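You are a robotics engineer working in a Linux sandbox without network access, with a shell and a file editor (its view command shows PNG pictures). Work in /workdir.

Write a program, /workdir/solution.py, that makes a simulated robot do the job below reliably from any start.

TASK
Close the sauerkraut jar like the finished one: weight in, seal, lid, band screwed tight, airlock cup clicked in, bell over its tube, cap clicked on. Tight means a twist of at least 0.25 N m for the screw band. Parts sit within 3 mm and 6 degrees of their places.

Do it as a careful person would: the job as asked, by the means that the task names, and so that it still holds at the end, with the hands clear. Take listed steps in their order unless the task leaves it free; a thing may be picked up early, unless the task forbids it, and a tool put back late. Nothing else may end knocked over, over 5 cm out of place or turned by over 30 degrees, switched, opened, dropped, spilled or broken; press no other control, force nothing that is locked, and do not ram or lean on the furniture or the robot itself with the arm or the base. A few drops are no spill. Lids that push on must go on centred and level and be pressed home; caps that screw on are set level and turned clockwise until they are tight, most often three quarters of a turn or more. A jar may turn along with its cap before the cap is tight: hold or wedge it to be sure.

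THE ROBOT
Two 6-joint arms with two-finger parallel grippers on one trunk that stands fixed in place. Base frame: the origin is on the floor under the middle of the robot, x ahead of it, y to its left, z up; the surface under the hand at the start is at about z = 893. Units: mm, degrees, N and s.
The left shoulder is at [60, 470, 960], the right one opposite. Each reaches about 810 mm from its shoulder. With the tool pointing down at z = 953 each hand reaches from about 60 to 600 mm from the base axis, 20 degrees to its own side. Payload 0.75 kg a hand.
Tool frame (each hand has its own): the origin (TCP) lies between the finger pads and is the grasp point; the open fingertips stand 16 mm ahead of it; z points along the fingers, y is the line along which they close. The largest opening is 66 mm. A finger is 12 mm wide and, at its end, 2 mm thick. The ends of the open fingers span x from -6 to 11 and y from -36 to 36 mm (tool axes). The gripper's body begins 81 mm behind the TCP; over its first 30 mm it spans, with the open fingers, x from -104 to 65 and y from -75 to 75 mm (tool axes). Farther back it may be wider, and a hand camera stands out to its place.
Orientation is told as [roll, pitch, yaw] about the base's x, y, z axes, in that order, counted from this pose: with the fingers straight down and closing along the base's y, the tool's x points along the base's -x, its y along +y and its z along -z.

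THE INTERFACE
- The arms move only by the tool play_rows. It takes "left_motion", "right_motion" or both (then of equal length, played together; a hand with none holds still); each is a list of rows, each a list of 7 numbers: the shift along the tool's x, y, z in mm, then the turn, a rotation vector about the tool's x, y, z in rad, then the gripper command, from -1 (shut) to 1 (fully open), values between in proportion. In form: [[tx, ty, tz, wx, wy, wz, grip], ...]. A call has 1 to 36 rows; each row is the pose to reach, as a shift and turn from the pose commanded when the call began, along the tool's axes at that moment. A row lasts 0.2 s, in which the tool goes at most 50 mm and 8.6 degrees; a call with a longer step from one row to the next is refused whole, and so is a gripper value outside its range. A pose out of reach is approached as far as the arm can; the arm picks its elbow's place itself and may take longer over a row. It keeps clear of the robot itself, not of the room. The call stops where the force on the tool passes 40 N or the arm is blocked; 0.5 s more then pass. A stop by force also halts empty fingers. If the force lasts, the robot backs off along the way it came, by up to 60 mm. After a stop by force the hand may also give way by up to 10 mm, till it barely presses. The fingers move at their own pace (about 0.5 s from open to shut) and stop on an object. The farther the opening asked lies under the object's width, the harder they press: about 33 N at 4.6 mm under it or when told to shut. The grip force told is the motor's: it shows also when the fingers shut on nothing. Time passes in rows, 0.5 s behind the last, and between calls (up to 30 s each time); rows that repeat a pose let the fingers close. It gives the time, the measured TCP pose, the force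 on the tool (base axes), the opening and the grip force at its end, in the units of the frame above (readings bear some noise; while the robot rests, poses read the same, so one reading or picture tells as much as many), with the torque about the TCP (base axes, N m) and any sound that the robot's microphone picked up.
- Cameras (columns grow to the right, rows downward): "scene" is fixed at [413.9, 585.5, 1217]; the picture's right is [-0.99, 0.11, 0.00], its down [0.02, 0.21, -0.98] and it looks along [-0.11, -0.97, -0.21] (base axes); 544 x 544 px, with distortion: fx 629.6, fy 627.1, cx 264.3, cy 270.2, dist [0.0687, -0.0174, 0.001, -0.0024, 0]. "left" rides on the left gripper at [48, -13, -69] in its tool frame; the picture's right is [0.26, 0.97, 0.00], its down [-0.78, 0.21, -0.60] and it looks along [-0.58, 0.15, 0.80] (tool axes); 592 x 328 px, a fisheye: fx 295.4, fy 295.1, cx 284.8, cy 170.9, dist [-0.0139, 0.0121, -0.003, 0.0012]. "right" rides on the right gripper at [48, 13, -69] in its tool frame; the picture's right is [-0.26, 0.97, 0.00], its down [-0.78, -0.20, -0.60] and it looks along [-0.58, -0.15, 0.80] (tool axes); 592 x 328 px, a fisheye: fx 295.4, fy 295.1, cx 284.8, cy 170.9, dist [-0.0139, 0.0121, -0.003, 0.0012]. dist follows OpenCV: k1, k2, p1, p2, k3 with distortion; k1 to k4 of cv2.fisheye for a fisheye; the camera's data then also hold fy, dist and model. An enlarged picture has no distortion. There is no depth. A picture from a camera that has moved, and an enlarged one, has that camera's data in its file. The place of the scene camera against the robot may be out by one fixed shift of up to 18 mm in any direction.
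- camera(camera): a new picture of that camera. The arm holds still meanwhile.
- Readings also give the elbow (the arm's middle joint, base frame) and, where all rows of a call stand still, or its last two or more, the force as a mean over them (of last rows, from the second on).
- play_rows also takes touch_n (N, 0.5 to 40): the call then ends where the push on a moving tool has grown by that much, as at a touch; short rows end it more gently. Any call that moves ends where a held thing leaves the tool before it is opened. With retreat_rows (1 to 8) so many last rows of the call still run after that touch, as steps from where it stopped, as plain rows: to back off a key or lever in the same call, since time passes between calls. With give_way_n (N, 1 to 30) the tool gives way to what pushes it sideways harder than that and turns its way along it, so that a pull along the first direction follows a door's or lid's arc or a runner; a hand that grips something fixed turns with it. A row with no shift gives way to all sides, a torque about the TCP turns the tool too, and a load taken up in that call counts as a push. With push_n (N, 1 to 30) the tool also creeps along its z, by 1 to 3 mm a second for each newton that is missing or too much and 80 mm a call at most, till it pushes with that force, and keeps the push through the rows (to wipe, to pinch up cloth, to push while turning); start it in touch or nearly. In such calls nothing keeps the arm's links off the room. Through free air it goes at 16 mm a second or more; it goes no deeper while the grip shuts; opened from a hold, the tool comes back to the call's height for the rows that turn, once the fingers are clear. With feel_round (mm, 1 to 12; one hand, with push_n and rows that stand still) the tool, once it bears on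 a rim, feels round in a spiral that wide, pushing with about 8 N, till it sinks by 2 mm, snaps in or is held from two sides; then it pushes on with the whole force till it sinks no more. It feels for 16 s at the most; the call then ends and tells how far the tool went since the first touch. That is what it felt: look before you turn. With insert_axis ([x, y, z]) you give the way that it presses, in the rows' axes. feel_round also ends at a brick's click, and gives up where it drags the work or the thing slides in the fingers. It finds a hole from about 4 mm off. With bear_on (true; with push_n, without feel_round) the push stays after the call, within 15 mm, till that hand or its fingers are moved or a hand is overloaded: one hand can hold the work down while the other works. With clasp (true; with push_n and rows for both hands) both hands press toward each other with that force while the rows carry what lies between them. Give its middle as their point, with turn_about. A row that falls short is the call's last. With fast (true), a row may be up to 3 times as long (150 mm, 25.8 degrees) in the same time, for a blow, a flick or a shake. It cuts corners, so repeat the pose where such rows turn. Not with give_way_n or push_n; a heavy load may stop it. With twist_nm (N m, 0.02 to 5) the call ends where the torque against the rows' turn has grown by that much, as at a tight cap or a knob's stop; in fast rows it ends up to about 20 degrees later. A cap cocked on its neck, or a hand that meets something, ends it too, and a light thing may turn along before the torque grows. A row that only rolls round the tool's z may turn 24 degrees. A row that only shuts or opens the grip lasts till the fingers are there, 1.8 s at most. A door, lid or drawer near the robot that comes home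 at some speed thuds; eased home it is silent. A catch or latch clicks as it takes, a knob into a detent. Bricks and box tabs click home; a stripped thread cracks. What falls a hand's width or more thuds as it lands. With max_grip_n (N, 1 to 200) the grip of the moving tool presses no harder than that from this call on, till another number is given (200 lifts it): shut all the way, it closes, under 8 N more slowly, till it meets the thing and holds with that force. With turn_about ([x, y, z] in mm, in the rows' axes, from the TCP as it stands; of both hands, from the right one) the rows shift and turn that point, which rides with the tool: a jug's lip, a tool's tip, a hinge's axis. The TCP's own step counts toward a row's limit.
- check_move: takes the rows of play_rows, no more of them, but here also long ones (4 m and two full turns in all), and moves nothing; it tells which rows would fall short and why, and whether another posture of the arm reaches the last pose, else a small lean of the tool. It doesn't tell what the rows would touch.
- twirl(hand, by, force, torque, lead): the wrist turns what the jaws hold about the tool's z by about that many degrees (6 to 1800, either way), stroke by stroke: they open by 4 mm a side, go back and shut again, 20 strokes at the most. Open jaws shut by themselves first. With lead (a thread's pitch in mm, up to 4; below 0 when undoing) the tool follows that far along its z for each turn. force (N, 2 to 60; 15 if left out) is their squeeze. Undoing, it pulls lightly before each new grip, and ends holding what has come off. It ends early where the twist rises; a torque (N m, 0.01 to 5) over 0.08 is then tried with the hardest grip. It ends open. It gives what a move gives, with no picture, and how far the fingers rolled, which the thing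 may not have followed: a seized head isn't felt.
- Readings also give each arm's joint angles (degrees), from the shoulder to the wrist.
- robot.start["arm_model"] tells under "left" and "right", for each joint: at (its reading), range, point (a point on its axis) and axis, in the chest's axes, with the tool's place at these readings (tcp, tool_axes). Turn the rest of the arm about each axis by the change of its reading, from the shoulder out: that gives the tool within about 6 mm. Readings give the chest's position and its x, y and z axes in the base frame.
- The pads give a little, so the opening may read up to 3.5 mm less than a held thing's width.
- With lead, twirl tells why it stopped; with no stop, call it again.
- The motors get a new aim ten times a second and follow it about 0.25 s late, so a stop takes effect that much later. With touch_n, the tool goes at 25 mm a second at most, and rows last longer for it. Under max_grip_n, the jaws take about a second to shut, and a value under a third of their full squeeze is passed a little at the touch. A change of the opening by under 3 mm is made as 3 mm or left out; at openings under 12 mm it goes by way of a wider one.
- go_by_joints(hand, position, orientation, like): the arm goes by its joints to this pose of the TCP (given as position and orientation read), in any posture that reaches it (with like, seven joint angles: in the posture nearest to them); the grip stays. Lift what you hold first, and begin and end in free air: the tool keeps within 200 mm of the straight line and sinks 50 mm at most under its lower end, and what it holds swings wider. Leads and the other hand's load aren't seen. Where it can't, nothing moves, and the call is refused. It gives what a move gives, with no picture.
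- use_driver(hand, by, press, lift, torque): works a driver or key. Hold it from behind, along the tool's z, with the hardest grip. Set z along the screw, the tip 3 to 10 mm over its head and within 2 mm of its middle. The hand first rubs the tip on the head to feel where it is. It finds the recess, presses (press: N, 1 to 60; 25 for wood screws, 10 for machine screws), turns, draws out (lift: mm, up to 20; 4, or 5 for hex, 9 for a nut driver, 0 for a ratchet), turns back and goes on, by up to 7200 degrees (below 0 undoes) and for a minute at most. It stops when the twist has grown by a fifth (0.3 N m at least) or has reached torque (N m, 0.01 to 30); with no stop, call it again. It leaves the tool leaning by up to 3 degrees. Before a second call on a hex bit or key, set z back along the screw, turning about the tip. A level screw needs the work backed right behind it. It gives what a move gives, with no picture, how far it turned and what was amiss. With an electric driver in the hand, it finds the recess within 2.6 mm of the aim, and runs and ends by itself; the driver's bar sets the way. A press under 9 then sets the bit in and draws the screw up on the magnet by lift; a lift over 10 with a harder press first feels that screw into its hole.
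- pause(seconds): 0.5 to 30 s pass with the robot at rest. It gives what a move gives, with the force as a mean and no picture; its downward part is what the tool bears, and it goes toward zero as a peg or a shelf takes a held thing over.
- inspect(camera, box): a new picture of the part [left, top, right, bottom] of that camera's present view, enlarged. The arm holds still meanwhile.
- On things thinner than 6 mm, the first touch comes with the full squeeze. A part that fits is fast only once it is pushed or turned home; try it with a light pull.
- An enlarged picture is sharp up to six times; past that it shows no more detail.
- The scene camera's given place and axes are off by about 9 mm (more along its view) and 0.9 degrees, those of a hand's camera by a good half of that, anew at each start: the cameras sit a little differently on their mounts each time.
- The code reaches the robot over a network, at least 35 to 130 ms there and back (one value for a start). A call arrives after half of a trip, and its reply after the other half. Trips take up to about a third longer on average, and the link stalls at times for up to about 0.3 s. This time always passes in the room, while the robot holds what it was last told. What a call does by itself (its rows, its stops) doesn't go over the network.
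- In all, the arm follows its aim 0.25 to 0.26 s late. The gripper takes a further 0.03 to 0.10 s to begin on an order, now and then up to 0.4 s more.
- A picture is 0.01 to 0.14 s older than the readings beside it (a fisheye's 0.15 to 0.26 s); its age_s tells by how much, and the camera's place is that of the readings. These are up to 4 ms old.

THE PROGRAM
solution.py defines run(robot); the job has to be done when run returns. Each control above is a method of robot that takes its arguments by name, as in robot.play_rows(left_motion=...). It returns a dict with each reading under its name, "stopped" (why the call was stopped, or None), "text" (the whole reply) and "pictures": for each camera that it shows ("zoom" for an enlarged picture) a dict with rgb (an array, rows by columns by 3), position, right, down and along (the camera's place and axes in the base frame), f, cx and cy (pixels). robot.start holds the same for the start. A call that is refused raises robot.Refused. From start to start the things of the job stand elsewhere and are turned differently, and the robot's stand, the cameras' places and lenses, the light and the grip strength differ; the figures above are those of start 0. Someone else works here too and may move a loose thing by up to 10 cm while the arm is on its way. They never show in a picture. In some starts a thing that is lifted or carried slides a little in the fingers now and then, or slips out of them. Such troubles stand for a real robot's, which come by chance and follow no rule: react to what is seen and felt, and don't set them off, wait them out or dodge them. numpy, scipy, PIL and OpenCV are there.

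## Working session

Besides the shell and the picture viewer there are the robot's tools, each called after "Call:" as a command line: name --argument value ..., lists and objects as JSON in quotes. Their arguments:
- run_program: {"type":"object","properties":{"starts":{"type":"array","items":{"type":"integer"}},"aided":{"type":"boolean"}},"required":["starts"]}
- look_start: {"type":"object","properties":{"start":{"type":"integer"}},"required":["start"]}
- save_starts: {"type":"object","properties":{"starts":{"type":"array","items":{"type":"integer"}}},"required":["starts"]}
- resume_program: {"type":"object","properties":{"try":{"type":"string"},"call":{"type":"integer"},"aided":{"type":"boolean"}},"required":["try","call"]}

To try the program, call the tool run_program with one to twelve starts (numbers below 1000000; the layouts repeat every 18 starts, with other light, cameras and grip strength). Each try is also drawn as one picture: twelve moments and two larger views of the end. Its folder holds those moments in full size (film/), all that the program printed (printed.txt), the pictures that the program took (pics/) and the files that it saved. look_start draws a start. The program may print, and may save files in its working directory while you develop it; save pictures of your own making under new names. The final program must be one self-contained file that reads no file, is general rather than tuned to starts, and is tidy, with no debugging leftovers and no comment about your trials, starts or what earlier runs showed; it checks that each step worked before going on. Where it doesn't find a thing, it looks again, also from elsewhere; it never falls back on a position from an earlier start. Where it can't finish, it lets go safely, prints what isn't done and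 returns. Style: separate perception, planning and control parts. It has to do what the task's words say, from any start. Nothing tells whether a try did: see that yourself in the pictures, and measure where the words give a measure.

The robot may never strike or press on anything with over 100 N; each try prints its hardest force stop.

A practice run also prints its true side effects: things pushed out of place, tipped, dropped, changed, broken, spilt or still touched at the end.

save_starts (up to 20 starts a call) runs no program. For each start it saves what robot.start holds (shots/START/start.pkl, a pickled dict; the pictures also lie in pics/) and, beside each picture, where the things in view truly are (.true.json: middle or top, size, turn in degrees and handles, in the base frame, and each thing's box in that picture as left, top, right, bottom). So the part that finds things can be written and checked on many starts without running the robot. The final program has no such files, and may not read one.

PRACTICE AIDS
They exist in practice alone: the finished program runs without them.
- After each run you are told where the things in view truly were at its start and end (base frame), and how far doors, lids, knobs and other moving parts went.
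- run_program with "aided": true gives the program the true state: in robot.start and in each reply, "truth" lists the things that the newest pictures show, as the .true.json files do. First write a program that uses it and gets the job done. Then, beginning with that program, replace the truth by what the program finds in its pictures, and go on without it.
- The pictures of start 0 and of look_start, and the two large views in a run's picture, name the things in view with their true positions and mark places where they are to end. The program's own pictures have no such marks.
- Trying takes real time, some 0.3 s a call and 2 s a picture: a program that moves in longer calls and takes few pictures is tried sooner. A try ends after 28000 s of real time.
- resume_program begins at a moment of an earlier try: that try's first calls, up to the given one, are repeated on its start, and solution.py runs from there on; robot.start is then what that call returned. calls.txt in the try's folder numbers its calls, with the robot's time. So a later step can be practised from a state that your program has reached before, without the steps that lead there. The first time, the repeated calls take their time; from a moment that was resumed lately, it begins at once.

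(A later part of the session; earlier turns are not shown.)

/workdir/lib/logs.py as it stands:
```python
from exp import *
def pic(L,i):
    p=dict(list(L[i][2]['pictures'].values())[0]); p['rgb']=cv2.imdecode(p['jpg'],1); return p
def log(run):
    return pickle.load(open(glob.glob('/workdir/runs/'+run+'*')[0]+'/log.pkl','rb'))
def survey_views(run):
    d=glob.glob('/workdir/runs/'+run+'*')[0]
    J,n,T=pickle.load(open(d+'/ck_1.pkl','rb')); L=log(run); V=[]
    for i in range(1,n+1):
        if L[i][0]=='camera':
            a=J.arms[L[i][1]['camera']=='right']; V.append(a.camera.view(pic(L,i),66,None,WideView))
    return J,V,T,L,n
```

```bash
cd /workdir; cat src/d_planning.py
```

```text
# ================================================================ planning

class Space:
    """What an arm must keep clear of: the table, the scene's bodies, and a map of whatever else stands about."""
    CELL, MARGIN = 5.0, 2.5
    CELLS = np.mgrid[152.5:850:CELL, -597.5:550:CELL].transpose(1, 2, 0)
    HEIGHTS = np.arange(2.5, 215, CELL)

    def __init__(self, scene):
        self.scene, self.bodies, self.margin = scene, scene.bodies, self.MARGIN
        self.set_map(np.ones((*self.CELLS.shape[:2], len(self.HEIGHTS)), bool))

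    def set_map(self, filled):
        """Take a map of the filled cells over the table. The table is sure to be there between the things on it."""
        free = np.pad(~filled, ((0, 0), (0, 0), (0, 16)), constant_values=True)
        free[0, 0, 0] = False
        self.field = (self.CELL * (ndimage.distance_transform_edt(free) - 0.5)).astype(np.float32)
        if self.bodies:
            sides = ConvexHull(np.concatenate([body.hull()[:, :2] for body in self.bodies.values()])).equations
            sides = np.r_[sides - (0, 0, 25), self.scene.edges]
            self.bare = np.minimum(self.CELL * ndimage.distance_transform_edt(~filled.any(2)),
                                   -(self.CELLS @ sides[:, :2].T + sides[:, 2]).max(-1))

    @contextlib.contextmanager
    def supposing(self, **bodies):
        """For a while, have these bodies in the space."""
        actual, self.bodies = self.bodies, {**self.bodies, **bodies}
        try:
            yield
        finally:
            self.bodies = actual

    def distance(self, points, skip=()):
        """How near these points come to anything but the table and the skipped bodies."""
        cells = (points - np.r_[self.CELLS[0, 0], self.scene.table + self.HEIGHTS[0]]) / self.CELL
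        least = min(60.0, ndimage.map_coordinates(self.field, cells.T, order=1, mode="nearest").min())
        for name, body in self.bodies.items():
            if name not in skip:
                offset = points - body.middle()
                along = offset @ body.axis
                out = np.sqrt(np.maximum(np.sum(offset ** 2, 1) - along ** 2, 0)) - body.radius
                along = np.abs(along) - (body.height - body.low) / 2
                least = min(least, (np.hypot(np.maximum(out, 0), np.maximum(along, 0))
                                    + np.minimum(np.maximum(out, along), 0)).min())
        return float(least)

    def spots(self, radius, skip=()):
        """Places on the table with this much bare table all round, and how much each has."""
        cells, room = self.CELLS[::2, ::2].reshape(-1, 2), self.bare[::2, ::2].ravel()
        for name, body in self.bodies.items():
            if name not in skip:
                room = np.minimum(room, np.linalg.norm(cells - body.middle()[:2], axis=1) - footprint(body))
        return np.c_[cells, np.full(len(cells), self.scene.table)][room >= radius], room[room >= radius]

    def clearance(self, kinematics, angles, opening, target=(), load=None):
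        """Room (mm) round an arm and its load. The fingers may touch the target bodies."""
        joints, _, tool = kinematics.chain(angles)
        hand, table = tool.apply(HAND_POINTS), self.scene.table
        forearm = joints[2] + np.linspace(0, 1, 10)[:, None] * (joints[4] - joints[2])
        front = tool.apply(np.concatenate(both_fingers(FINGER_POINTS, opening) + ([load.hull()] if load else [])))
        room = min(self.distance(hand), self.distance(front, target), self.distance(forearm) - 32,
                   hand[:, 2].min() - table + 3)
        if target:
            return min(room, 8 * (front[:2 * len(FINGER_POINTS), 2].min() - table))
        return min(room, front[:, 2].min() - table)


def footprint(body):
    """The radius of the table that a body takes up."""
    return np.hypot(body.radius, body.lies() * body.height / 2)


# ---------------------------------------------------------------- routes

def within_reach(kinematics, pose):
    """Joint angles for a pose, drawn in toward the shoulder as far as that takes."""
    wrist = pose.apply(kinematics.wrist) - kinematics.shoulder
    reach, limit = np.hypot(*wrist[:2]), np.sqrt(max((kinematics.span - 16) ** 2 - wrist[2] ** 2, 150 ** 2))
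    if reach > limit:
        pose = pose.shifted((limit / reach - 1) * wrist * (1, 1, 0))
    low, high = kinematics.range.T
    return np.clip(kinematics.solve(pose)[0], np.maximum(low + 4, (-180, -180, -180, -180, 12, -180)), high - 4)


def lifted(kinematics, pose, height):
    """A pose raised by some height; near full stretch, where the arm is hard to steer, it is also drawn back."""
    return kinematics.pose(within_reach(kinematics, pose.shifted(height * UP)))


def joint_line(kinematics, start, goal, shift=30.0):
    """Evenly spaced joint angles from start to goal, the first left out."""
    coarse = [kinematics.pose(start + share * (goal - start)) for share in np.linspace(0, 1, 5)]
    gaps = np.array([a.gap(b) for a, b in zip(coarse, coarse[1:])]).max(0) * 4
    count = int(max(1, np.ceil(gaps[0] / shift), np.ceil(gaps[1] / 7), np.ceil(np.abs(goal - start).max() / 9)))
    return [start + k / count * (goal - start) for k in range(1, count + 1)]


def plan_route(space, kinematics, start, goal, opening, load=None):
    """Joint angles that lead from start to goal over the things in between; None if no way is found."""
    def room(angles):
        return space.clearance(kinematics, angles, opening, load=load)

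    def raised(angles, height):
        pose = kinematics.pose(angles)
        return within_reach(kinematics, pose.shifted(max(height - pose.p[2], 30) * UP))

    ends = [(kinematics.pose(angles), room(angles) - 2.5) for angles in (start, goal)]

    def clear(corners, margin):
        """Whether a way has the margin; near its ends it may have as little room as they have."""
        for a, b in zip(corners, corners[1:]):
            for angles in joint_line(kinematics, a, b, 14.0):
                pose = kinematics.pose(angles)
                if room(angles) < min([margin] + [there + 0.005 * margin * np.dot(end.gap(pose), (1, 2)) for end, there in ends]):
                    return False
        return True

    def way_up(angles, margin):
        """From an end to where the tool can rise: the end alone, or with a step back from under something."""
        pose = kinematics.pose(angles)
        if clear([angles, raised(angles, pose.p[2] + 90)], margin):
            return [angles]
        return [angles, within_reach(kinematics, pose @ Pose((0, 0, -75)))]

    lower = min(end.p[2] for end, _ in ends)
    for margin in (22, 12, 5) if room(goal) > 0 else ():
        out, home = way_up(start, margin), way_up(goal, margin)[::-1]
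        ways = [[start, goal]] + [out + [raised(out[-1], lower + lift), raised(home[0], lower + lift)] + home
                                  for lift in (40, 80, 120, 160, 200, 250)]
        for corners in ways:
            if clear(corners, margin):
                return [angles for a, b in zip(corners, corners[1:]) for angles in joint_line(kinematics, a, b)]
    return None


def posture_cost(space, kinematics, poses, openings, target, load=None):
    """Low where the poses are well within reach and have room; infinite where they don't."""
    ease = min(kinematics.ease(pose) for pose in poses)
    if ease < 0:
        return np.inf
    room = np.inf
    for pose, opening in zip(poses, np.broadcast_to(openings, len(poses))):
        room = min(room, space.clearance(kinematics, kinematics.solve(pose)[0], opening, target, load))
        if room < space.margin:
            return np.inf
    return 0.4 * max(25 - ease, 0) + 0.12 * max(20 - room, 0) ** 2


def cheapest(entries):
    """Those of these (cost, ...) entries that can be done, the cheapest first."""
    return sorted((entry for entry in entries if np.isfinite(entry[0])), key=lambda entry: entry[0])


# ---------------------------------------------------------------- places to look from

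OVERHEAD = 1155.0


def survey_poses(arm):
    """Poses high over the table from which a hand's camera sees it from several sides."""
    for x, y, lean, roll in ((450, 110, 32, 150), (590, 90, 50, 160), (560, 260, 40, 160), (540, 400, 36, 160),
                             (330, 340, 4, 0), (260, 200, 0, 0), (330, 60, 20, 0)):
        place = np.array([x, y * arm.side, OVERHEAD])
        yield Pose(place, tool_axes(heading_of(place - arm.kinematics.shoulder), lean, roll * arm.side))


def plan_overlooks(space, arms, place):
    """(arm, pose) for a few clear views of a place from high above, each from another side."""
    found, chosen = [], []
    for arm, swing, lean, roll in itertools.product(arms, (-35, 0, 35), range(0, 61, 12), (-150, -90, 0, 90, 150)):
        axes = tool_axes(heading_of(place - arm.kinematics.shoulder) + swing, lean, roll)
        along, eye = axes @ arm.camera.mount.R[:, 2], axes @ arm.camera.mount.p
        if angle_between(along, -UP) < 55:
            pose = Pose(place - eye - along * (place[2] - eye[2] - OVERHEAD) / along[2], axes)
            sight_line = place + np.linspace(0.2, 1, 16)[:, None] * (pose.p + eye - place)
            cost = posture_cost(space, arm.kinematics, [pose], FULL_OPENING, ()) + 0.3 * angle_between(along, -UP)
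            found.append((cost + max(25 - space.distance(sight_line), 0) + 0.01 * arm.pose.gap(pose)[0], arm, pose))
    for _, arm, pose in cheapest(found):
        if all(np.linalg.norm(pose.p - other.p) > 110 for _, other in chosen):
            chosen.append((arm, pose))
    return chosen


# ---------------------------------------------------------------- grasps

class Hold:
    """How a part is taken: its width there, the squeeze (N), the places along its axis and the tool's leans.

    A hold aside from the axis takes a ring by its wall."""

    def __init__(self, width, squeeze, places, leans, aside=0.0, play=14.0):
        self.width, self.squeeze, self.places, self.leans, self.aside = width, squeeze, places, leans, aside
        self.opening = min(FULL_OPENING, width + play)


# For standing parts the place is the height of the fingertips; for lying ones the lean is toward the foot.
STANDING_HOLDS = {
    "weight": Hold(14.5, 25, [14], range(0, 37, 6)),
    "seal": Hold(8.6, 12, [3], range(0, 43, 6), aside=22.7),
    "lid": Hold(21.8, 20, [11], range(0, 49, 6)),
    "band": Hold(62.2, 25, [5], range(0, 49, 6)),
    "cup": Hold(34.0, 12, [48], range(0, 49, 6)),
    "bell": Hold(20.9, 12, [21], range(0, 49, 6)),
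    "cap": Hold(39.8, 14, [3], range(0, 49, 6)),
}
LYING_HOLDS = {"cup": Hold(34.0, 12, [45, 35, 55], range(0, 49, 12))}
# Holds that serve only to shift a part on the table.
SHIFTING_HOLDS = {
    "weight": [Hold(14.5, 25, [14], range(42, 61, 6))],
    "lid": [Hold(21.8, 20, [11], range(54, 61, 6))],
    "seal": [Hold(8.6, 12, [5], range(45, 55, 3), aside=22.7)],
    "band": [Hold(62.2, 25, [9, 13], range(48, 64, 2))],
    "cap": [Hold(39.8, 14, [7], range(48, 58, 3))],
    "cup": [Hold(34.0, 12, [40, 28, 55], range(-48, 0, 12)), Hold(34.0, 12, [58], range(-24, 37, 12), play=8),
            Hold(10.0, 20, [7.5], range(-48, 0, 12), play=9)],
    "bell": [Hold(20.9, 12, [16], range(54, 67, 6))],
}
TIP_CORNERS = np.array([(8.2, 0, 16), (-1.8, 0, 16)])
STAND_OFF = np.array([8.0, 0.0, -46.0])
CLOSE_OFF, CLOSE_OPENING = 0.45, 44.0


def resting_frame(body):
    """A frame at the foot of a thing at rest; it turns with a thing that lies and tilts with one that stands askew."""
    return Pose(body.base, spin(UP, heading_of(body.axis)) if body.lies() else shortest_turn(UP, body.axis))


def at_rest(body, table):
    """A body as it settles on the table under where it is."""
    axis, height = (unit(body.axis * (1, 1, 0)), body.radius) if body.lies() else (UP, body.height / 2)
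    return Body(body.shapes, np.r_[body.middle()[:2], table + height] - body.height / 2 * axis, axis)


def lowest_tip(axes):
    """The corner of the shut fingertips that is lowest with these tool axes."""
    return TIP_CORNERS[np.argmin(TIP_CORNERS @ axes[2])]


def upright_grasp(body, height, axes, aside=0.0):
    """The tool's pose for taking a standing part with these axes and the fingertips at this height."""
    pose = Pose(-axes @ (PAD + (0, aside, 0)), axes)
    return resting_frame(body) @ pose.shifted((height - pose.apply(lowest_tip(axes))[2]) * UP)


def grasp_groups(body, hold, outward):
    """Lists of (cost, pose) for taking a part; within a list it sits alike in the fingers."""
    for (rank, place), lean, side in itertools.product(enumerate(hold.places), hold.leans, (0, 180)):
        if body.lies():
            axes = tool_axes(heading_of(-body.axis), lean, side)
            pose = Pose(body.point(place) - axes @ (PAD - (0, 0, 1)), axes)
            if body.distance(pose.apply(FINGER_POINTS + (0, hold.width / 2 + 1, 0))).min() > 0.8:
                yield [(2 * rank + 0.1 * abs(abs(lean) - 24) + 0.2 * abs(roll),
                        pose.turned(spin(body.axis, roll), body.base)) for roll in range(-40, 41, 8)]
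        else:
            for aside in {hold.aside, -hold.aside}:
                yield [(2 * rank + 0.25 * lean + 0.04 * abs(swing) + side / 18,
                        upright_grasp(body, place, tool_axes(outward + swing, lean, side), aside))
                       for swing in (-7, 7, *range(-120, 121, 15))]


def stand_off(pose, share=1.0):
    """The pose from which the tool comes to a grasp, with the part in view."""
    return pose @ Pose(share * STAND_OFF)


def load_pose(load, axes, foot):
    """The tool's pose, with axes near these, that has a load upright with its foot at a point."""
    axes = shortest_turn(axes @ load.axis, UP) @ axes
    return Pose(foot - axes @ load.base, axes)


def plan_settings(space, kinematics, load, axes, opening):
    """(cost, axes) for the headings in which a load, held with these tool axes, can be set on the jar."""
    jar, found = space.bodies["jar"], []
    axes = load_pose(load, axes, jar.base).R
    outward = heading_of(jar.base - kinematics.shoulder) - heading_of(axes[:, 2] - 0.01 * axes[:, 0])
    for swing in range(-75, 76, 15):
        pose = load_pose(load, spin(UP, outward + swing) @ axes, jar.point(jar.height - 12))
        cost = posture_cost(space, kinematics, [pose, pose.shifted(40 * UP)], opening, ("jar",), load)
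        found.append((cost + 0.05 * abs(swing), pose.R))
    return cheapest(found)


def plan_lookout(space, arm, axes):
    """A pose near the one for setting the load on, from which the camera has a good view of the jar's top."""
    jar, found = space.bodies["jar"], []
    points = jar.upper_part().hull()
    points = points[points[:, 2] > jar.base[2] + jar.height - 30]
    above, sideways = load_pose(arm.load, axes, jar.point(jar.height + 24)), unit(axes[:, 1] * (1, 1, 0))
    for pitch, back, aside in itertools.product((0, 15, 30), (0, 30, 60), (0, -36, 36)):
        pose = above.turned(spin(sideways, pitch), above.apply(arm.load.base))
        pose = pose.shifted(back * np.cross(UP, sideways) + aside * sideways)
        hiders = [Blocks(pose, both_fingers(FINGER_BLOCK, arm.width)), arm.load.carried(pose)]
        cost = 40 * max(0.8 - arm.camera.share_in_sight(pose, points, hiders), 0) + 0.12 * pitch + 0.05 * (back + abs(aside))
        found.append((cost + posture_cost(space, arm.kinematics, [pose], arm.width, (), arm.load), pose))
    return next((pose for _, pose in cheapest(found)), above)


def release_height(jar, load, axes, opening, rest):
    """The lowest height of a load's foot at which the opened fingers are still clear of the jar."""
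    fingers, height = np.concatenate(both_fingers(FINGER_POINTS, opening)), jar.height + 2
    while height > rest + 1 and jar.distance(load_pose(load, axes, jar.point(height - 0.5)).apply(fingers)).min() > 1.5:
        height -= 0.5
    return height


# Ways onto the jar, as steps: the shift toward the part's low edge, its height over the jar's top, and its tilt.
STRAIGHT_IN = ((0, 3, 0),)
# Band and cap have little play. The low edge is hooked over the rim below, which centres the part as it swings level.
HOOKED_IN = {"band": ((3.5, -7, 7), (3.5, -13.5, 7), (-1.5, -15, 6), (-1.5, -18, 3), (0, -21, 0)),
             "cap": ((6, 3, 14), (6, 1, 14), (-2.5, 0, 12), (-2.5, -3, 6), (-1, -6, 1))}
AIM_SHIFTS = (0, -1.5, 1.5, -3, 3)


def plan_entry(space, arm, axes, jar, height, misses):
    """Poses that lead the load from just over the jar down to a height; None if the arm can't take them.

    After misses (how far off it went), the aim is shifted along the line of sight, where pictures tell least."""
    found, hinge = [], unit(axes[:, 1] * (1, 1, 0))
    ahead = np.cross(hinge, UP)
    centre = jar.base + (AIM_SHIFTS[len(misses) % len(AIM_SHIFTS)] * np.sign(misses[0] @ ahead) * ahead if misses else 0)
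    for side in (1, -1) if arm.held in HOOKED_IN else (1,):
        poses = []
        for shift, over, tilt in (*HOOKED_IN.get(arm.held, STRAIGHT_IN), (0, height - jar.height, 0)):
            foot = centre + (jar.height + over) * UP + side * shift * ahead
            poses.append(load_pose(arm.load, axes, foot).turned(spin(hinge, side * tilt), foot))
        found.append((posture_cost(space, arm.kinematics, [poses[0], poses[-1]], arm.width, ("jar",), arm.load), poses))
    found = cheapest(found)
    return found[len(misses) % len(found)][1] if found else None


class Grasp:
    """A way to take a part, kept in the part's resting frame."""

    def __init__(self, arm, hold, body, pose):
        self.arm, self.hold, self.body, self.relative = arm, hold, body, resting_frame(body).inverse() @ pose

    def pose(self, body):
        return resting_frame(body) @ self.relative


def grasp_cost(space, kinematics, pose, hold, name):
    poses, target = [pose, stand_off(pose), stand_off(pose, CLOSE_OFF), lifted(kinematics, pose, 20)], (name,)
    openings = [hold.opening, FULL_OPENING, max(hold.opening, CLOSE_OPENING), hold.width]
    if pose.p[2] > space.scene.table + 80:
        fingers, target = pose.apply(np.concatenate(both_fingers(FINGER_POINTS, hold.opening))), (name, "jar")
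        if space.bodies["jar"].distance(fingers).min() < 0.5:
            return np.inf
    return posture_cost(space, kinematics, poses, openings, target)


def onward_cost(space, arm, load, axes, opening):
    """The cost of setting a load on the jar. The tilt of a clear one can't be told if the camera sees it end-on."""
    slant = angle_between(load.axis, load.middle() - arm.camera.mount.p)
    end_on = max(45 - min(slant, 180 - slant), 0) * load.shapes[0].clear
    return next((cost + 0.8 * end_on for cost, _ in plan_settings(space, arm.kinematics, load, axes, opening)), np.inf)


def plan_grasps(space, arms, name, for_jar):
    """(cost, grasp) for the ways to take a part, either to set it on the jar or just to shift it."""
    body, found = space.bodies[name], []
    holds = [(LYING_HOLDS if body.lies() else STANDING_HOLDS)[name]] + ([] if for_jar else SHIFTING_HOLDS.get(name, []))
    for arm, hold in itertools.product(arms, holds):
        kinematics = arm.kinematics
        for group in grasp_groups(body, hold, heading_of(body.base - kinematics.shoulder)):
            for cost, pose in cheapest((cost + grasp_cost(space, kinematics, pose, hold, name), pose) for cost, pose in group)[:1]:
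                if for_jar:
                    cost += onward_cost(space, arm, body.carried(pose.inverse()), pose.R, hold.opening)
                found.append((cost, Grasp(arm, hold, body, pose)))
    return cheapest(found)


def spread_out(spots, costs, count, apart):
    """The indices of the cheapest spots that lie some way apart."""
    taken = []
    for k in np.argsort(costs):
        if len(taken) < count and all(np.linalg.norm(spots[k] - spots[other]) > apart for other in taken):
            taken.append(k)
    return taken


def plan_landings(space, name, grasp):
    """(cost, body, pose) for handy places on the table where a part taken with this grasp can be put down."""
    body, kinematics, found = at_rest(grasp.body, space.scene.table), grasp.arm.kinematics, []
    spots, room = space.spots(footprint(body) + 16, (name,))
    costs = (0.3 * np.maximum(75 - room, 0) + 0.01 * np.linalg.norm(spots - body.base, axis=1)
             + 0.08 * np.abs(np.linalg.norm((spots - kinematics.shoulder)[:, :2], axis=1) - 450))
    for k in spread_out(spots, costs, 10, 35):
        outward = heading_of(spots[k] - kinematics.shoulder) - heading_of(body.base - kinematics.shoulder)
        options = []
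        for swing in range(-180, 180, 30):
            move = Pose().turned(spin(UP, outward + swing), body.middle()).shifted((spots[k] - body.middle()) * (1, 1, 0))
            there, pose = body.carried(move), move @ grasp.pose(body)
            cost = costs[k] + grasp_cost(space, kinematics, pose, grasp.hold, name) + 0.01 * abs(swing)
            if body.lies():
                cost += 0.08 * angle_between(there.axis, (kinematics.shoulder - spots[k]) * (1, 1, 0))
            options.append((cost, there, pose))
        found += cheapest(options)[:1 + body.lies()]
    return cheapest(found)


def plan_rest(space, arm, pose):
    """The tool's pose near this one that has the load just over the table, as level as the arm can hold it there."""
    held, table = arm.load.carried(pose), space.scene.table
    righting = turn_of(shortest_turn(held.axis, at_rest(held, table).axis))
    for share in (1, 0.7, 0.4, 0):
        rest = pose.turned(turn(share * righting), held.middle())
        rest = rest.shifted((table + 0.5 - arm.load.carried(rest).hull(24)[:, 2].min()) * UP)
        if np.isfinite(posture_cost(space, arm.kinematics, [rest], arm.width, (arm.held,))):
            break
    return rest


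def plan_stagings(space, arms, name):
    """(cost, grasp, pose) for shifting a part to a place from which it can be taken to the jar."""
    found = []
    for taking, grasp in plan_grasps(space, arms, name, False)[:4]:
        for landing, there, pose in plan_landings(space, name, grasp)[:4]:
            with space.supposing(**{name: there}):
                onward = plan_grasps(space, arms, name, True)
            if onward:
                found.append((taking + 0.3 * landing + onward[0][0], grasp, pose))
                if onward[0][0] < 14:
                    return cheapest(found)
    return cheapest(found)


# ---------------------------------------------------------------- screwing and pressing

NECK_HEIGHT = 98.0
NECK_HOLD = Hold(54.0, 200, [NECK_HEIGHT], ())
TURNING_HEIGHT = 20.0
ROLL_LIMIT = 160.0
CARRY_HEIGHTS = (14.0, 55.0)
# The space that the turning hand sweeps over the jar: radius, from height, to height.
SWEEP = ((46, 150, 199), (82, 199, 228), (121, 228, 400))


def turning_pose(kinematics, jar, foot):
    """The tool upright over the jar, rolled back for a stroke, to hold the band with its foot at this height."""
    return Pose(jar.point(foot + TURNING_HEIGHT), tool_axes(heading_of(jar.base - kinematics.shoulder), 0, -ROLL_LIMIT))


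def holding_pose(jar, axes):
    return Pose(jar.point(NECK_HEIGHT) - axes @ PAD, axes)


def cylinder(base, radius, low, high, axis=UP):
    return Body([Shape([(0, low), (radius, low), (radius, high), (0, high)], "glass")], base, axis)


def carry_poses(start, goal, height):
    return [start.shifted(height * UP), goal.shifted(height * UP)]


def plan_holding(space, holder, jar, there):
    """(cost, axes, axes there, carrying height) for taking the jar by its neck and holding it at a place."""
    kinematics, found = holder.kinematics, []
    sweep = {"sweep %d" % k: cylinder(there.base, *size) for k, size in enumerate(SWEEP)}
    for (lean, roll), swing in itertools.product(((90, 0), (84, 0), (72, 180)), range(-45, 46, 15)):
        start, goal = (holding_pose(body, tool_axes(heading_of(body.base - kinematics.shoulder) + swing, lean, roll))
                       for body in (jar, there))
        cost = 0.05 * abs(swing) + roll / 18 + posture_cost(space, kinematics, [start, stand_off(start)], FULL_OPENING, ("jar",))
        with space.supposing(jar=there, **sweep):
            cost += posture_cost(space, kinematics, [goal, stand_off(goal)], FULL_OPENING, ("jar",))
        if np.isfinite(cost) and there is jar:
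            found.append((cost, start.R, goal.R, 0.0))
        elif np.isfinite(cost):
            for height in CARRY_HEIGHTS:
                first, last = carry_poses(start, goal, height)
                way = [first.toward(last, share) for share in np.linspace(0, 1, 9)]
                with space.supposing(jar=cylinder(-UP, 1, 0, 1)):
                    carrying = posture_cost(space, kinematics, way, NECK_HOLD.width, ("jar",), jar.carried(start.inverse()))
                found.append((cost + carrying + 0.2 * height, start.R, goal.R, height))
    return cheapest(found)


def plan_screwing(space, arms):
    """(cost, turner, holder, place, plan of the hold) for screwing the band on, with the jar where it is or near by.

    The turning hand has to stand upright over the jar, which it can do only near its own shoulder."""
    jar, found = space.bodies["jar"], []
    spots, room = space.spots(jar.radius + 10, ("jar",))
    spots, room = np.r_[[jar.base], spots], np.r_[100, room]
    for turner, holder in (arms, arms[::-1]):
        hovers = (turning_pose(turner.kinematics, Body(jar.shapes, spot), RESTS["band"] + 35) for spot in spots)
        ease, moved = np.array([turner.kinematics.ease(pose) for pose in hovers]), np.linalg.norm(spots - jar.base, axis=1)
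        costs = 8 * (moved > 0) + 0.08 * moved + 0.3 * np.maximum(65 - room, 0) + np.where(ease < 2, np.inf, np.maximum(9 - ease, 0))
        for k in spread_out(spots, costs, 6, 22):
            if np.isfinite(costs[k]):
                there = Body(jar.shapes, spots[k]) if k else jar
                found += [(costs[k] + cost, turner, holder, there, hold) for cost, *hold in plan_holding(space, holder, jar, there)[:1]]
    return cheapest(found)


# Where the fingertips press on a part: the height over its foot, and how far apart they are.
PRESSES = {"seal": (9.5, 44.0), "lid": (8.0, 40.0), "cup": (52.5, 0.0), "cap": (12.0, 0.0)}


def pressing_pose(axes, point):
    return Pose(point - axes @ lowest_tip(axes), axes)


def plan_pressing(space, arms):
    """(cost, arm, axes) for pressing down on the middle of the jar's top with the shut fingertips."""
    jar, found = space.bodies["jar"], []
    for arm, lean in itertools.product(arms, range(12, 37, 3)):
        axes = tool_axes(heading_of(jar.base - arm.kinematics.shoulder), lean)
        poses = [pressing_pose(axes, jar.point(jar.height + gap)) for gap in (-15, 22)]
        found.append((lean + posture_cost(space, arm.kinematics, poses, FULL_OPENING, ("jar",)), arm, axes))
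    return cheapest(found)
```

```bash
cd /workdir; grep -v "^\[[0-9]*\] sight\|mount" runs/044_start40/out.txt | head -70 | cut -c1-230; ls runs/044_start40 runs/044_start40/ov | head -80
```

```text
[96] examine left cup [572.5  182.5  911.03] [527.65 165.64 911.08] [ 0.94  0.35 -0.  ] 0.76 0.68 103
[96] iron 0.27 [ 471.35 -126.03  894.03] 90.0
[96] CHECKPOINT 1 96
[96] TIME 103.5 97.8 wall 211.62 cpu 39.27 table 894.03
[96]   ERR jar [3.01 2.33 1.23] [0. 0. 1.] tilt 0
[96]   ERR weight [2.96 2.15 1.  ] [0. 0. 1.] tilt 0
[96]   ERR seal [2.18 1.5  1.06] [0. 0. 1.] tilt 0
[96]   ERR lid [3.4  3.11 1.05] [0. 0. 1.] tilt 0
[96]   ERR bell [3.77 2.25 1.49] [0. 0. 1.] tilt 0
[96]   ERR band [1.89 1.54 1.51] [0. 0. 1.] tilt 0
[96]   ERR cup [3.04 2.15 1.03] [ 0.94  0.35 -0.  ] tilt 90
[96]   ERR cap [2.61 2.65 1.17] [0. 0. 1.] tilt 0
[96]   ERR stand [2.18 2.32 1.51] [0. 0. 1.] tilt 0
[96]   ERR finished jar [2.62 2.48 0.52] [0. 0. 1.] tilt 0
[96] grasp weight 4.69 left 12.0
[99] aim weight [ 0.87 -0.65 -0.75] tilt 0.25 sup 0.93 0.91 176 [0.08 0.06 0.16]
[101] aim weight [ 0.32 -0.57 -0.84] tilt 0.22 sup 0.93 0.92 204 [0.05 0.04 0.1 ]
[110] grip 0.35 13.3 25.9
[112] load weight [-0.02 -0.21 -0.07] turned 0.24 sup 0.87 0.86 134 w 13.3
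[114] aim jar [-0.43 -0.77  1.26] tilt 0.15 sup 0.75 0.85 220 [0.08 0.04 0.16]
[116] load weight [-0.   -0.01 -0.01] turned 0.07 sup 0.94 0.91 132 w 13.3
[118] aim jar [ 0.27  0.35 -0.57] tilt 0.28 sup 0.67 0.79 205 [0.04 0.03 0.14]
[124] lined up weight [-0.73  0.12  0.08]
[125] load weight [0.01 0.   0.01] turned 0.04 sup 0.92 0.91 133 w 13.3
[128] load weight [-0.01  0.01 -0.  ] turned 0.1 sup 0.78 0.75 133 w 13.3
[128] lowered weight 93.5 [-0.92 -0.16 -1.21] 0.4
[130] wedged 18.0 21.3
[134] seat weight [-3.51  0.74 10.05] 24.83 0.51 0.36 186
[136] aim jar [0.08 0.18 0.86] tilt 0.27 sup 0.95 0.83 315 [0.04 0.03 0.19]
[137] seat weight [-3.02  3.41  7.36] 34.23 0.16 0.21 187
[139] aim jar [0.82 0.22 1.21] tilt 0.4 sup 0.78 0.74 258 [0.14 0.15 0.31]
[140] seat weight [ 3.26 -2.38 -1.75] 0.3 0.07 0.15 173
[140] PRINT weight in: the weight does not lie in its place
[148] examine right weight [527.5 -47.5 905.9] [524.78 -46.85 893.5 ] [-0.  0.  1.] 0.0 0.0 102
[151] examine left weight [527.5 -47.5 905.9] [525.6  -48.46 893.86] [0. 0. 1.] 0.0 0.0 102
[153] examine left weight [432.5 -52.5 905.9] [432.67 -53.19 894.07] [-0.  0.  1.] 0.01 0.01 104
[156] examine right weight [432.5 -52.5 905.9] [433.59 -50.57 894.93] [-0. -0.  1.] 0.01 0.0 99
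[159] examine left weight [677.5 -42.5 905.9] [687.74 -28.06 891.47] [-0. -0.  1.] 0.03 0.03 69
[161] examine left weight [677.5 -42.5 905.9] [677.91 -39.48 892.82] [ 0. -0.  1.] 0.04 0.02 104
[190] PRINT weight in: the weight is nowhere to be seen
[198] examine right weight [522.5 -47.5 905.9] [521.22 -46.24 893.94] [ 0. -0.  1.] 0.0 0.0 102
[201] examine left weight [522.5 -47.5 905.9] [521.53 -47.77 893.84] [0. 0. 1.] 0.0 0.0 102
[203] examine left weight [497.5 262.5 905.9] [498.91 260.07 892.65] [0. 0. 1.] 0.03 0.02 104
[205] examine left weight [497.5 262.5 905.9] [495.93 261.86 892.61] [ 0. -0.  1.] 0.03 0.02 102
[235] PRINT weight in: the weight is nowhere to be seen
[243] examine right weight [522.5 -47.5 905.9] [522.8  -47.33 893.97] [-0.  0.  1.] 0.0 0.0 102
[246] examine left weight [522.5 -47.5 905.9] [520.01 -48.35 893.87] [0. 0. 1.] 0.0 0.0 99
[248] examine left weight [497.5 262.5 905.9] [491.07 248.73 893.05] [0. 0. 1.] 0.03 0.02 92
[250] examine left weight [497.5 262.5 905.9] [496.91 262.1  893.06] [ 0. -0.  1.] 0.03 0.01 103
[280] PRINT weight in: the weight is nowhere to be seen
[288] examine right weight [522.5 -47.5 905.9] [521.68 -46.09 894.  ] [ 0. -0.  1.] 0.0 0.0 102
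[291] examine left weight [522.5 -47.5 905.9] [520.91 -48.43 893.97] [0. 0. 1.] 0.0 0.0 102
[293] examine left weight [497.5 262.5 905.9] [498.55 259.58 893.63] [0. 0. 1.] 0.04 0.02 105
[295] examine left weight [497.5 262.5 905.9] [497.5  262.11 892.77] [ 0. -0.  1.] 0.03 0.02 102
[325] PRINT weight in: the weight is nowhere to be seen
[333] examine right weight [527.5 -42.5 905.9] [527.08 -41.68 893.98] [-0. -0.  1.] 0.0 0.0 102
[336] examine left weight [527.5 -42.5 905.9] [525.49 -44.15 894.17] [0. 0. 1.] 0.0 0.0 99
[338] examine left weight [497.5 262.5 905.9] [497.69 259.44 893.14] [0. 0. 1.] 0.04 0.02 104
[340] examine left weight [497.5 262.5 905.9] [496.42 262.37 893.2 ] [-0.  0.  1.] 0.03 0.02 102
[370] PRINT weight in: the weight is nowhere to be seen
[378] examine right weight [522.5 -47.5 905.9] [522.18 -46.94 893.97] [ 0. -0.  1.] 0.0 0.0 102
[381] examine left weight [522.5 -47.5 905.9] [519.26 -49.19 894.09] [0. 0. 1.] 0.0 0.0 99
[383] examine left weight [497.5 262.5 905.9] [499.49 259.68 893.46] [-0.  0.  1.] 0.03 0.02 104
[385] examine left weight [497.5 262.5 905.9] [495.75 262.2  893.3 ] [ 0. -0.  1.] 0.03 0.01 102
[415] PRINT weight in: the weight is nowhere to be seen
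[423] examine right weight [522.5 -47.5 905.9] [520.95 -48.19 893.53] [0. 0. 1.] 0.0 0.0 102
[426] examine left weight [522.5 -47.5 905.9] [520.62 -48.5  893.87] [0. 0. 1.] 0.0 0.0 99
[428] examine left weight [497.5 262.5 905.9] [498.61 259.62 893.86] [-0.  0.  1.] 0.04 0.02 105
[430] examine left weight [497.5 262.5 905.9] [497.55 262.06 893.09] [ 0. -0.  1.] 0.04 0.02 102
[460] PRINT weight in: the weight is nowhere to be seen
runs/044_start40:
calls.txt
ck_1.pkl
film
film.png
log.pkl
nudges.txt
out.txt
ov
pics
printed.txt
solution.py

runs/044_start40/ov:
010_weight.jpg
011_seal.jpg
012_cap.jpg
013_band.jpg
014_band.jpg
015_bell.jpg
016_lid.jpg
017_stand.jpg
018_jar.jpg
021_cap.jpg
022_band.jpg
023_band.jpg
026_band.jpg
027_jar.jpg
028_finished_jar.jpg
031_band.jpg
034_seal.jpg
035_band.jpg
036_finished_jar.jpg
039_weight.jpg
040_seal.jpg
041_cap.jpg
042_band.jpg
043_bell.jpg
044_lid.jpg
045_jar.jpg
048_cap.jpg
049_bell.jpg
050_lid.jpg
051_jar.jpg
061_weight.jpg
062_cap.jpg
063_band.jpg
064_bell.jpg
065_lid.jpg
066_jar.jpg
069_cap.jpg
072_bell.jpg
073_lid.jpg
076_lid.jpg
081_weight.jpg
082_cap.jpg
083_bell.jpg
084_lid.jpg
085_jar.jpg
088_weight.jpg
089_seal.jpg
090_cap.jpg
091_band.jpg
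092_bell.jpg
093_jar.jpg
096_cup.jpg
099_weight.jpg
101_weight.jpg
112_held.jpg
114_jar.jpg
116_held.jpg
118_jar.jpg
125_held.jpg
128_held.jpg
134_askew_weight.jpg
134_weight.jpg
136_jar.jpg
137_askew_weight.jpg
137_weight.jpg
139_jar.jpg
```

```bash
cd /workdir; cat mont.py; cat lg.py; cat tt.py; python3 lg.py 044_start40 124 137; python3 tt.py 044_start40 weight,jar 124 140; ls runs/044_start40/ov | sed -n 70,100p; ls runs/044_start40/pics | grep -E "^(12|13|14)" | head -40
```

```text
import sys,cv2,numpy as np
def mont(ims,out,cols=4,w=None):
    ims=[cv2.imread(f) if isinstance(f,str) else f for f in ims]
    if w: ims=[cv2.resize(i,(w,int(i.shape[0]*w/i.shape[1])),interpolation=cv2.INTER_AREA if w<i.shape[1] else cv2.INTER_CUBIC) for i in ims]
    H=max(i.shape[0] for i in ims); W=max(i.shape[1] for i in ims)
    n=len(ims); rows=(n+cols-1)//cols
    M=np.zeros((rows*H,min(cols,n)*W,3),np.uint8)
    for k,i in enumerate(ims):
        M[k//cols*H:k//cols*H+i.shape[0],k%cols*W:k%cols*W+i.shape[1]]=i
    cv2.imwrite(out,M)
if __name__=='__main__':
    import os
    fs=sys.argv[4:]
    ims=[]
    for f in fs:
        i=cv2.imread(f); cv2.putText(i,os.path.basename(f)[:-4],(4,16),0,0.55,(255,0,255),2); ims.append(i)
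    mont(ims,sys.argv[1],int(sys.argv[2]),int(sys.argv[3]) or None)
import sys,pickle,glob,numpy as np
sys.path.insert(0,'/workdir/lib')
d=glob.glob('/workdir/runs/'+sys.argv[1]+'*')[0]; L=pickle.load(open(d+'/log.pkl','rb'))
base=int(sys.argv[4]) if len(sys.argv)>4 else 0
for i in range(int(sys.argv[2]),int(sys.argv[3])+1):
    n,kw,r=L[i-base]
    if n!='play_rows': print(i,n); continue
    h='left' if 'left_motion' in kw else 'right'; rows=kw[h+'_motion']
    o=[l[:150] for l in r['text'].split('\n') if not l.startswith(('left','right','chest','time_s'))]
    print(i,h[0],len(rows),np.round(rows[-1],2).tolist(),r[h+'_position'],[x for k,x in enumerate(r[h+'_joint angles']) if k!=2],r[h+'_contact_force'],r[h+'_grip_width'],o if any('short' in x or 'stop' in x or 'heard' in x for x in o) else '')
import sys; sys.path.insert(0,'/workdir/lib')
from logs import *
L=log(sys.argv[1]); names=sys.argv[2].split(','); base=0
for i in range(int(sys.argv[3]),int(sys.argv[4])+1):
    T={NAMES.get(t['name']):t for t in L[i][2].get('truth',[]) or []}
    if any(n in T for n in names): print(i,[(n,T[n]['centre'],[z-893 for z in T[n]['foot_top_z']],T[n]['tilt']) for n in names if n in T])
124 l 4 [-0.02, -0.29, -0.07, 0.0, 0.0, 0.0, -1.0] [442.6, 104.1, 1052.2] [44.2, 28.2, 51.9, -1.2, 88.5, 1.7] [8.4, -8.5, 4.1] 13.3 
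125 inspect
126 l 15 [7.54, 0.12, 32.34, 0.01, -0.0, -0.0, -1.0] [441.8, 104.1, 1018.6] [44.1, 27.0, 60.4, -0.8, 81.1, 1.8] [5.8, -4.9, 0.9] 13.3 
127 l 4 [-0.15, -0.84, 2.86, -0.01, 0.0, -0.0, -1.0] [442.3, 104.0, 1016.4] [44.1, 27.0, 60.8, -1.0, 80.5, 1.8] [5.7, -4.9, 0.5] 13.3 
128 inspect
129 l 2 [0.0, 0.0, 0.0, 0.0, 0.0, 0.0, -0.35] [442.9, 104.5, 1016.7] [44.1, 26.9, 60.8, -1.1, 80.5, 1.8] [2.5, -3.2, 2.2] 18.0 
130 l 2 [0.0, 0.0, 0.0, 0.0, 0.0, 0.0, -0.35] [442.9, 104.5, 1016.7] [44.1, 26.9, 60.9, -1.1, 80.5, 1.8] [2.7, -2.0, 2.0] 18.0 
131 l 2 [0.0, 0.0, 0.0, 0.0, 0.0, 0.0, -0.55] [442.8, 104.4, 1016.7] [44.1, 26.9, 60.9, -1.2, 80.5, 1.8] [1.9, -0.9, 2.3] 14.3 
132 l 11 [5.72, -0.26, -60.26, 0.0, -0.0, 0.0, -0.55] [427.6, 114.2, 1072.2] [44.4, 24.2, 54.4, -0.8, 89.8, 1.9] [-0.9, -0.1, -3.9] 14.3 
133 l 2 [0.0, 0.0, 0.0, 0.0, 0.0, 0.0, 1.0] [427.9, 114.5, 1072.5] [44.4, 24.2, 54.4, -0.9, 89.8, 1.9] [2.3, -1.8, -0.4] 65.6 
134 inspect
135 l 21 [-25.58, -10.16, -76.22, 0.53, 0.17, -2.0, 1.0] [426.6, 101.9, 1153.6] [36.6, 15.9, 57.8, 23.0, 79.3, 110.0] [0.4, 0.4, -2.0] 65.6 
136 inspect
137 inspect
124 [('weight', [441.0, 104.0, 1035.0], [128.0, 155.0], 1), ('jar', [442.0, 103.0, 955.0], [0.0, 125.0], 0)]
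125 [('weight', [441.0, 104.0, 1035.0], [128.0, 155.0], 1), ('jar', [442.0, 103.0, 955.0], [0.0, 125.0], 0)]
126 [('weight', [440.0, 103.0, 1001.0], [95.0, 121.0], 0), ('jar', [442.0, 103.0, 955.0], [0.0, 125.0], 0)]
127 [('weight', [441.0, 103.0, 999.0], [93.0, 119.0], 0), ('jar', [442.0, 103.0, 955.0], [0.0, 125.0], 0)]
128 [('weight', [441.0, 103.0, 999.0], [93.0, 119.0], 0), ('jar', [442.0, 103.0, 955.0], [0.0, 125.0], 0)]
129 [('weight', [441.0, 104.0, 996.0], [90.0, 116.0], 0), ('jar', [441.0, 103.0, 955.0], [0.0, 125.0], 0)]
130 [('weight', [441.0, 104.0, 996.0], [90.0, 116.0], 0), ('jar', [441.0, 103.0, 955.0], [0.0, 125.0], 0)]
131 [('weight', [441.0, 104.0, 996.0], [90.0, 116.0], 0), ('jar', [441.0, 103.0, 955.0], [0.0, 125.0], 0)]
132 [('weight', [429.0, 110.0, 1053.0], [138.0, 182.0], 29), ('jar', [441.0, 103.0, 955.0], [0.0, 125.0], 0)]
133 [('weight', [443.0, 103.0, 1004.0], [87.0, 134.0], 90), ('jar', [442.0, 103.0, 955.0], [0.0, 125.0], 0)]
134 [('weight', [443.0, 103.0, 1004.0], [87.0, 134.0], 90), ('jar', [442.0, 103.0, 955.0], [0.0, 125.0], 0)]
135 [('weight', [443.0, 103.0, 1004.0], [87.0, 134.0], 90), ('jar', [442.0, 103.0, 955.0], [0.0, 125.0], 0)]
136 [('weight', [443.0, 103.0, 1004.0], [87.0, 134.0], 90), ('jar', [442.0, 103.0, 955.0], [0.0, 125.0], 0)]
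137 [('weight', [443.0, 103.0, 1004.0], [87.0, 134.0], 90), ('jar', [442.0, 103.0, 955.0], [0.0, 125.0], 0)]
138 [('weight', [443.0, 103.0, 1004.0], [87.0, 134.0], 90), ('jar', [442.0, 103.0, 955.0], [0.0, 125.0], 0)]
139 [('weight', [443.0, 103.0, 1004.0], [87.0, 134.0], 90), ('jar', [442.0, 103.0, 955.0], [0.0, 125.0], 0)]
140 [('weight', [443.0, 103.0, 1004.0], [87.0, 134.0], 90), ('jar', [442.0, 103.0, 955.0], [0.0, 125.0], 0)]
151_weight.jpg
153_weight.jpg
156_weight.jpg
159_weight.jpg
161_weight.jpg
198_weight.jpg
201_weight.jpg
203_weight.jpg
205_weight.jpg
243_weight.jpg
246_weight.jpg
248_weight.jpg
250_weight.jpg
288_weight.jpg
291_weight.jpg
293_weight.jpg
295_weight.jpg
333_weight.jpg
336_weight.jpg
338_weight.jpg
340_weight.jpg
378_weight.jpg
381_weight.jpg
383_weight.jpg
385_weight.jpg
423_weight.jpg
426_weight.jpg
428_weight.jpg
430_weight.jpg
130_zoom.json
130_zoom.png
132_zoom.json
132_zoom.png
134_zoom.json
134_zoom.png
137_zoom.json
137_zoom.png
145_zoom.json
145_zoom.png
148_zoom.json
148_zoom.png
```

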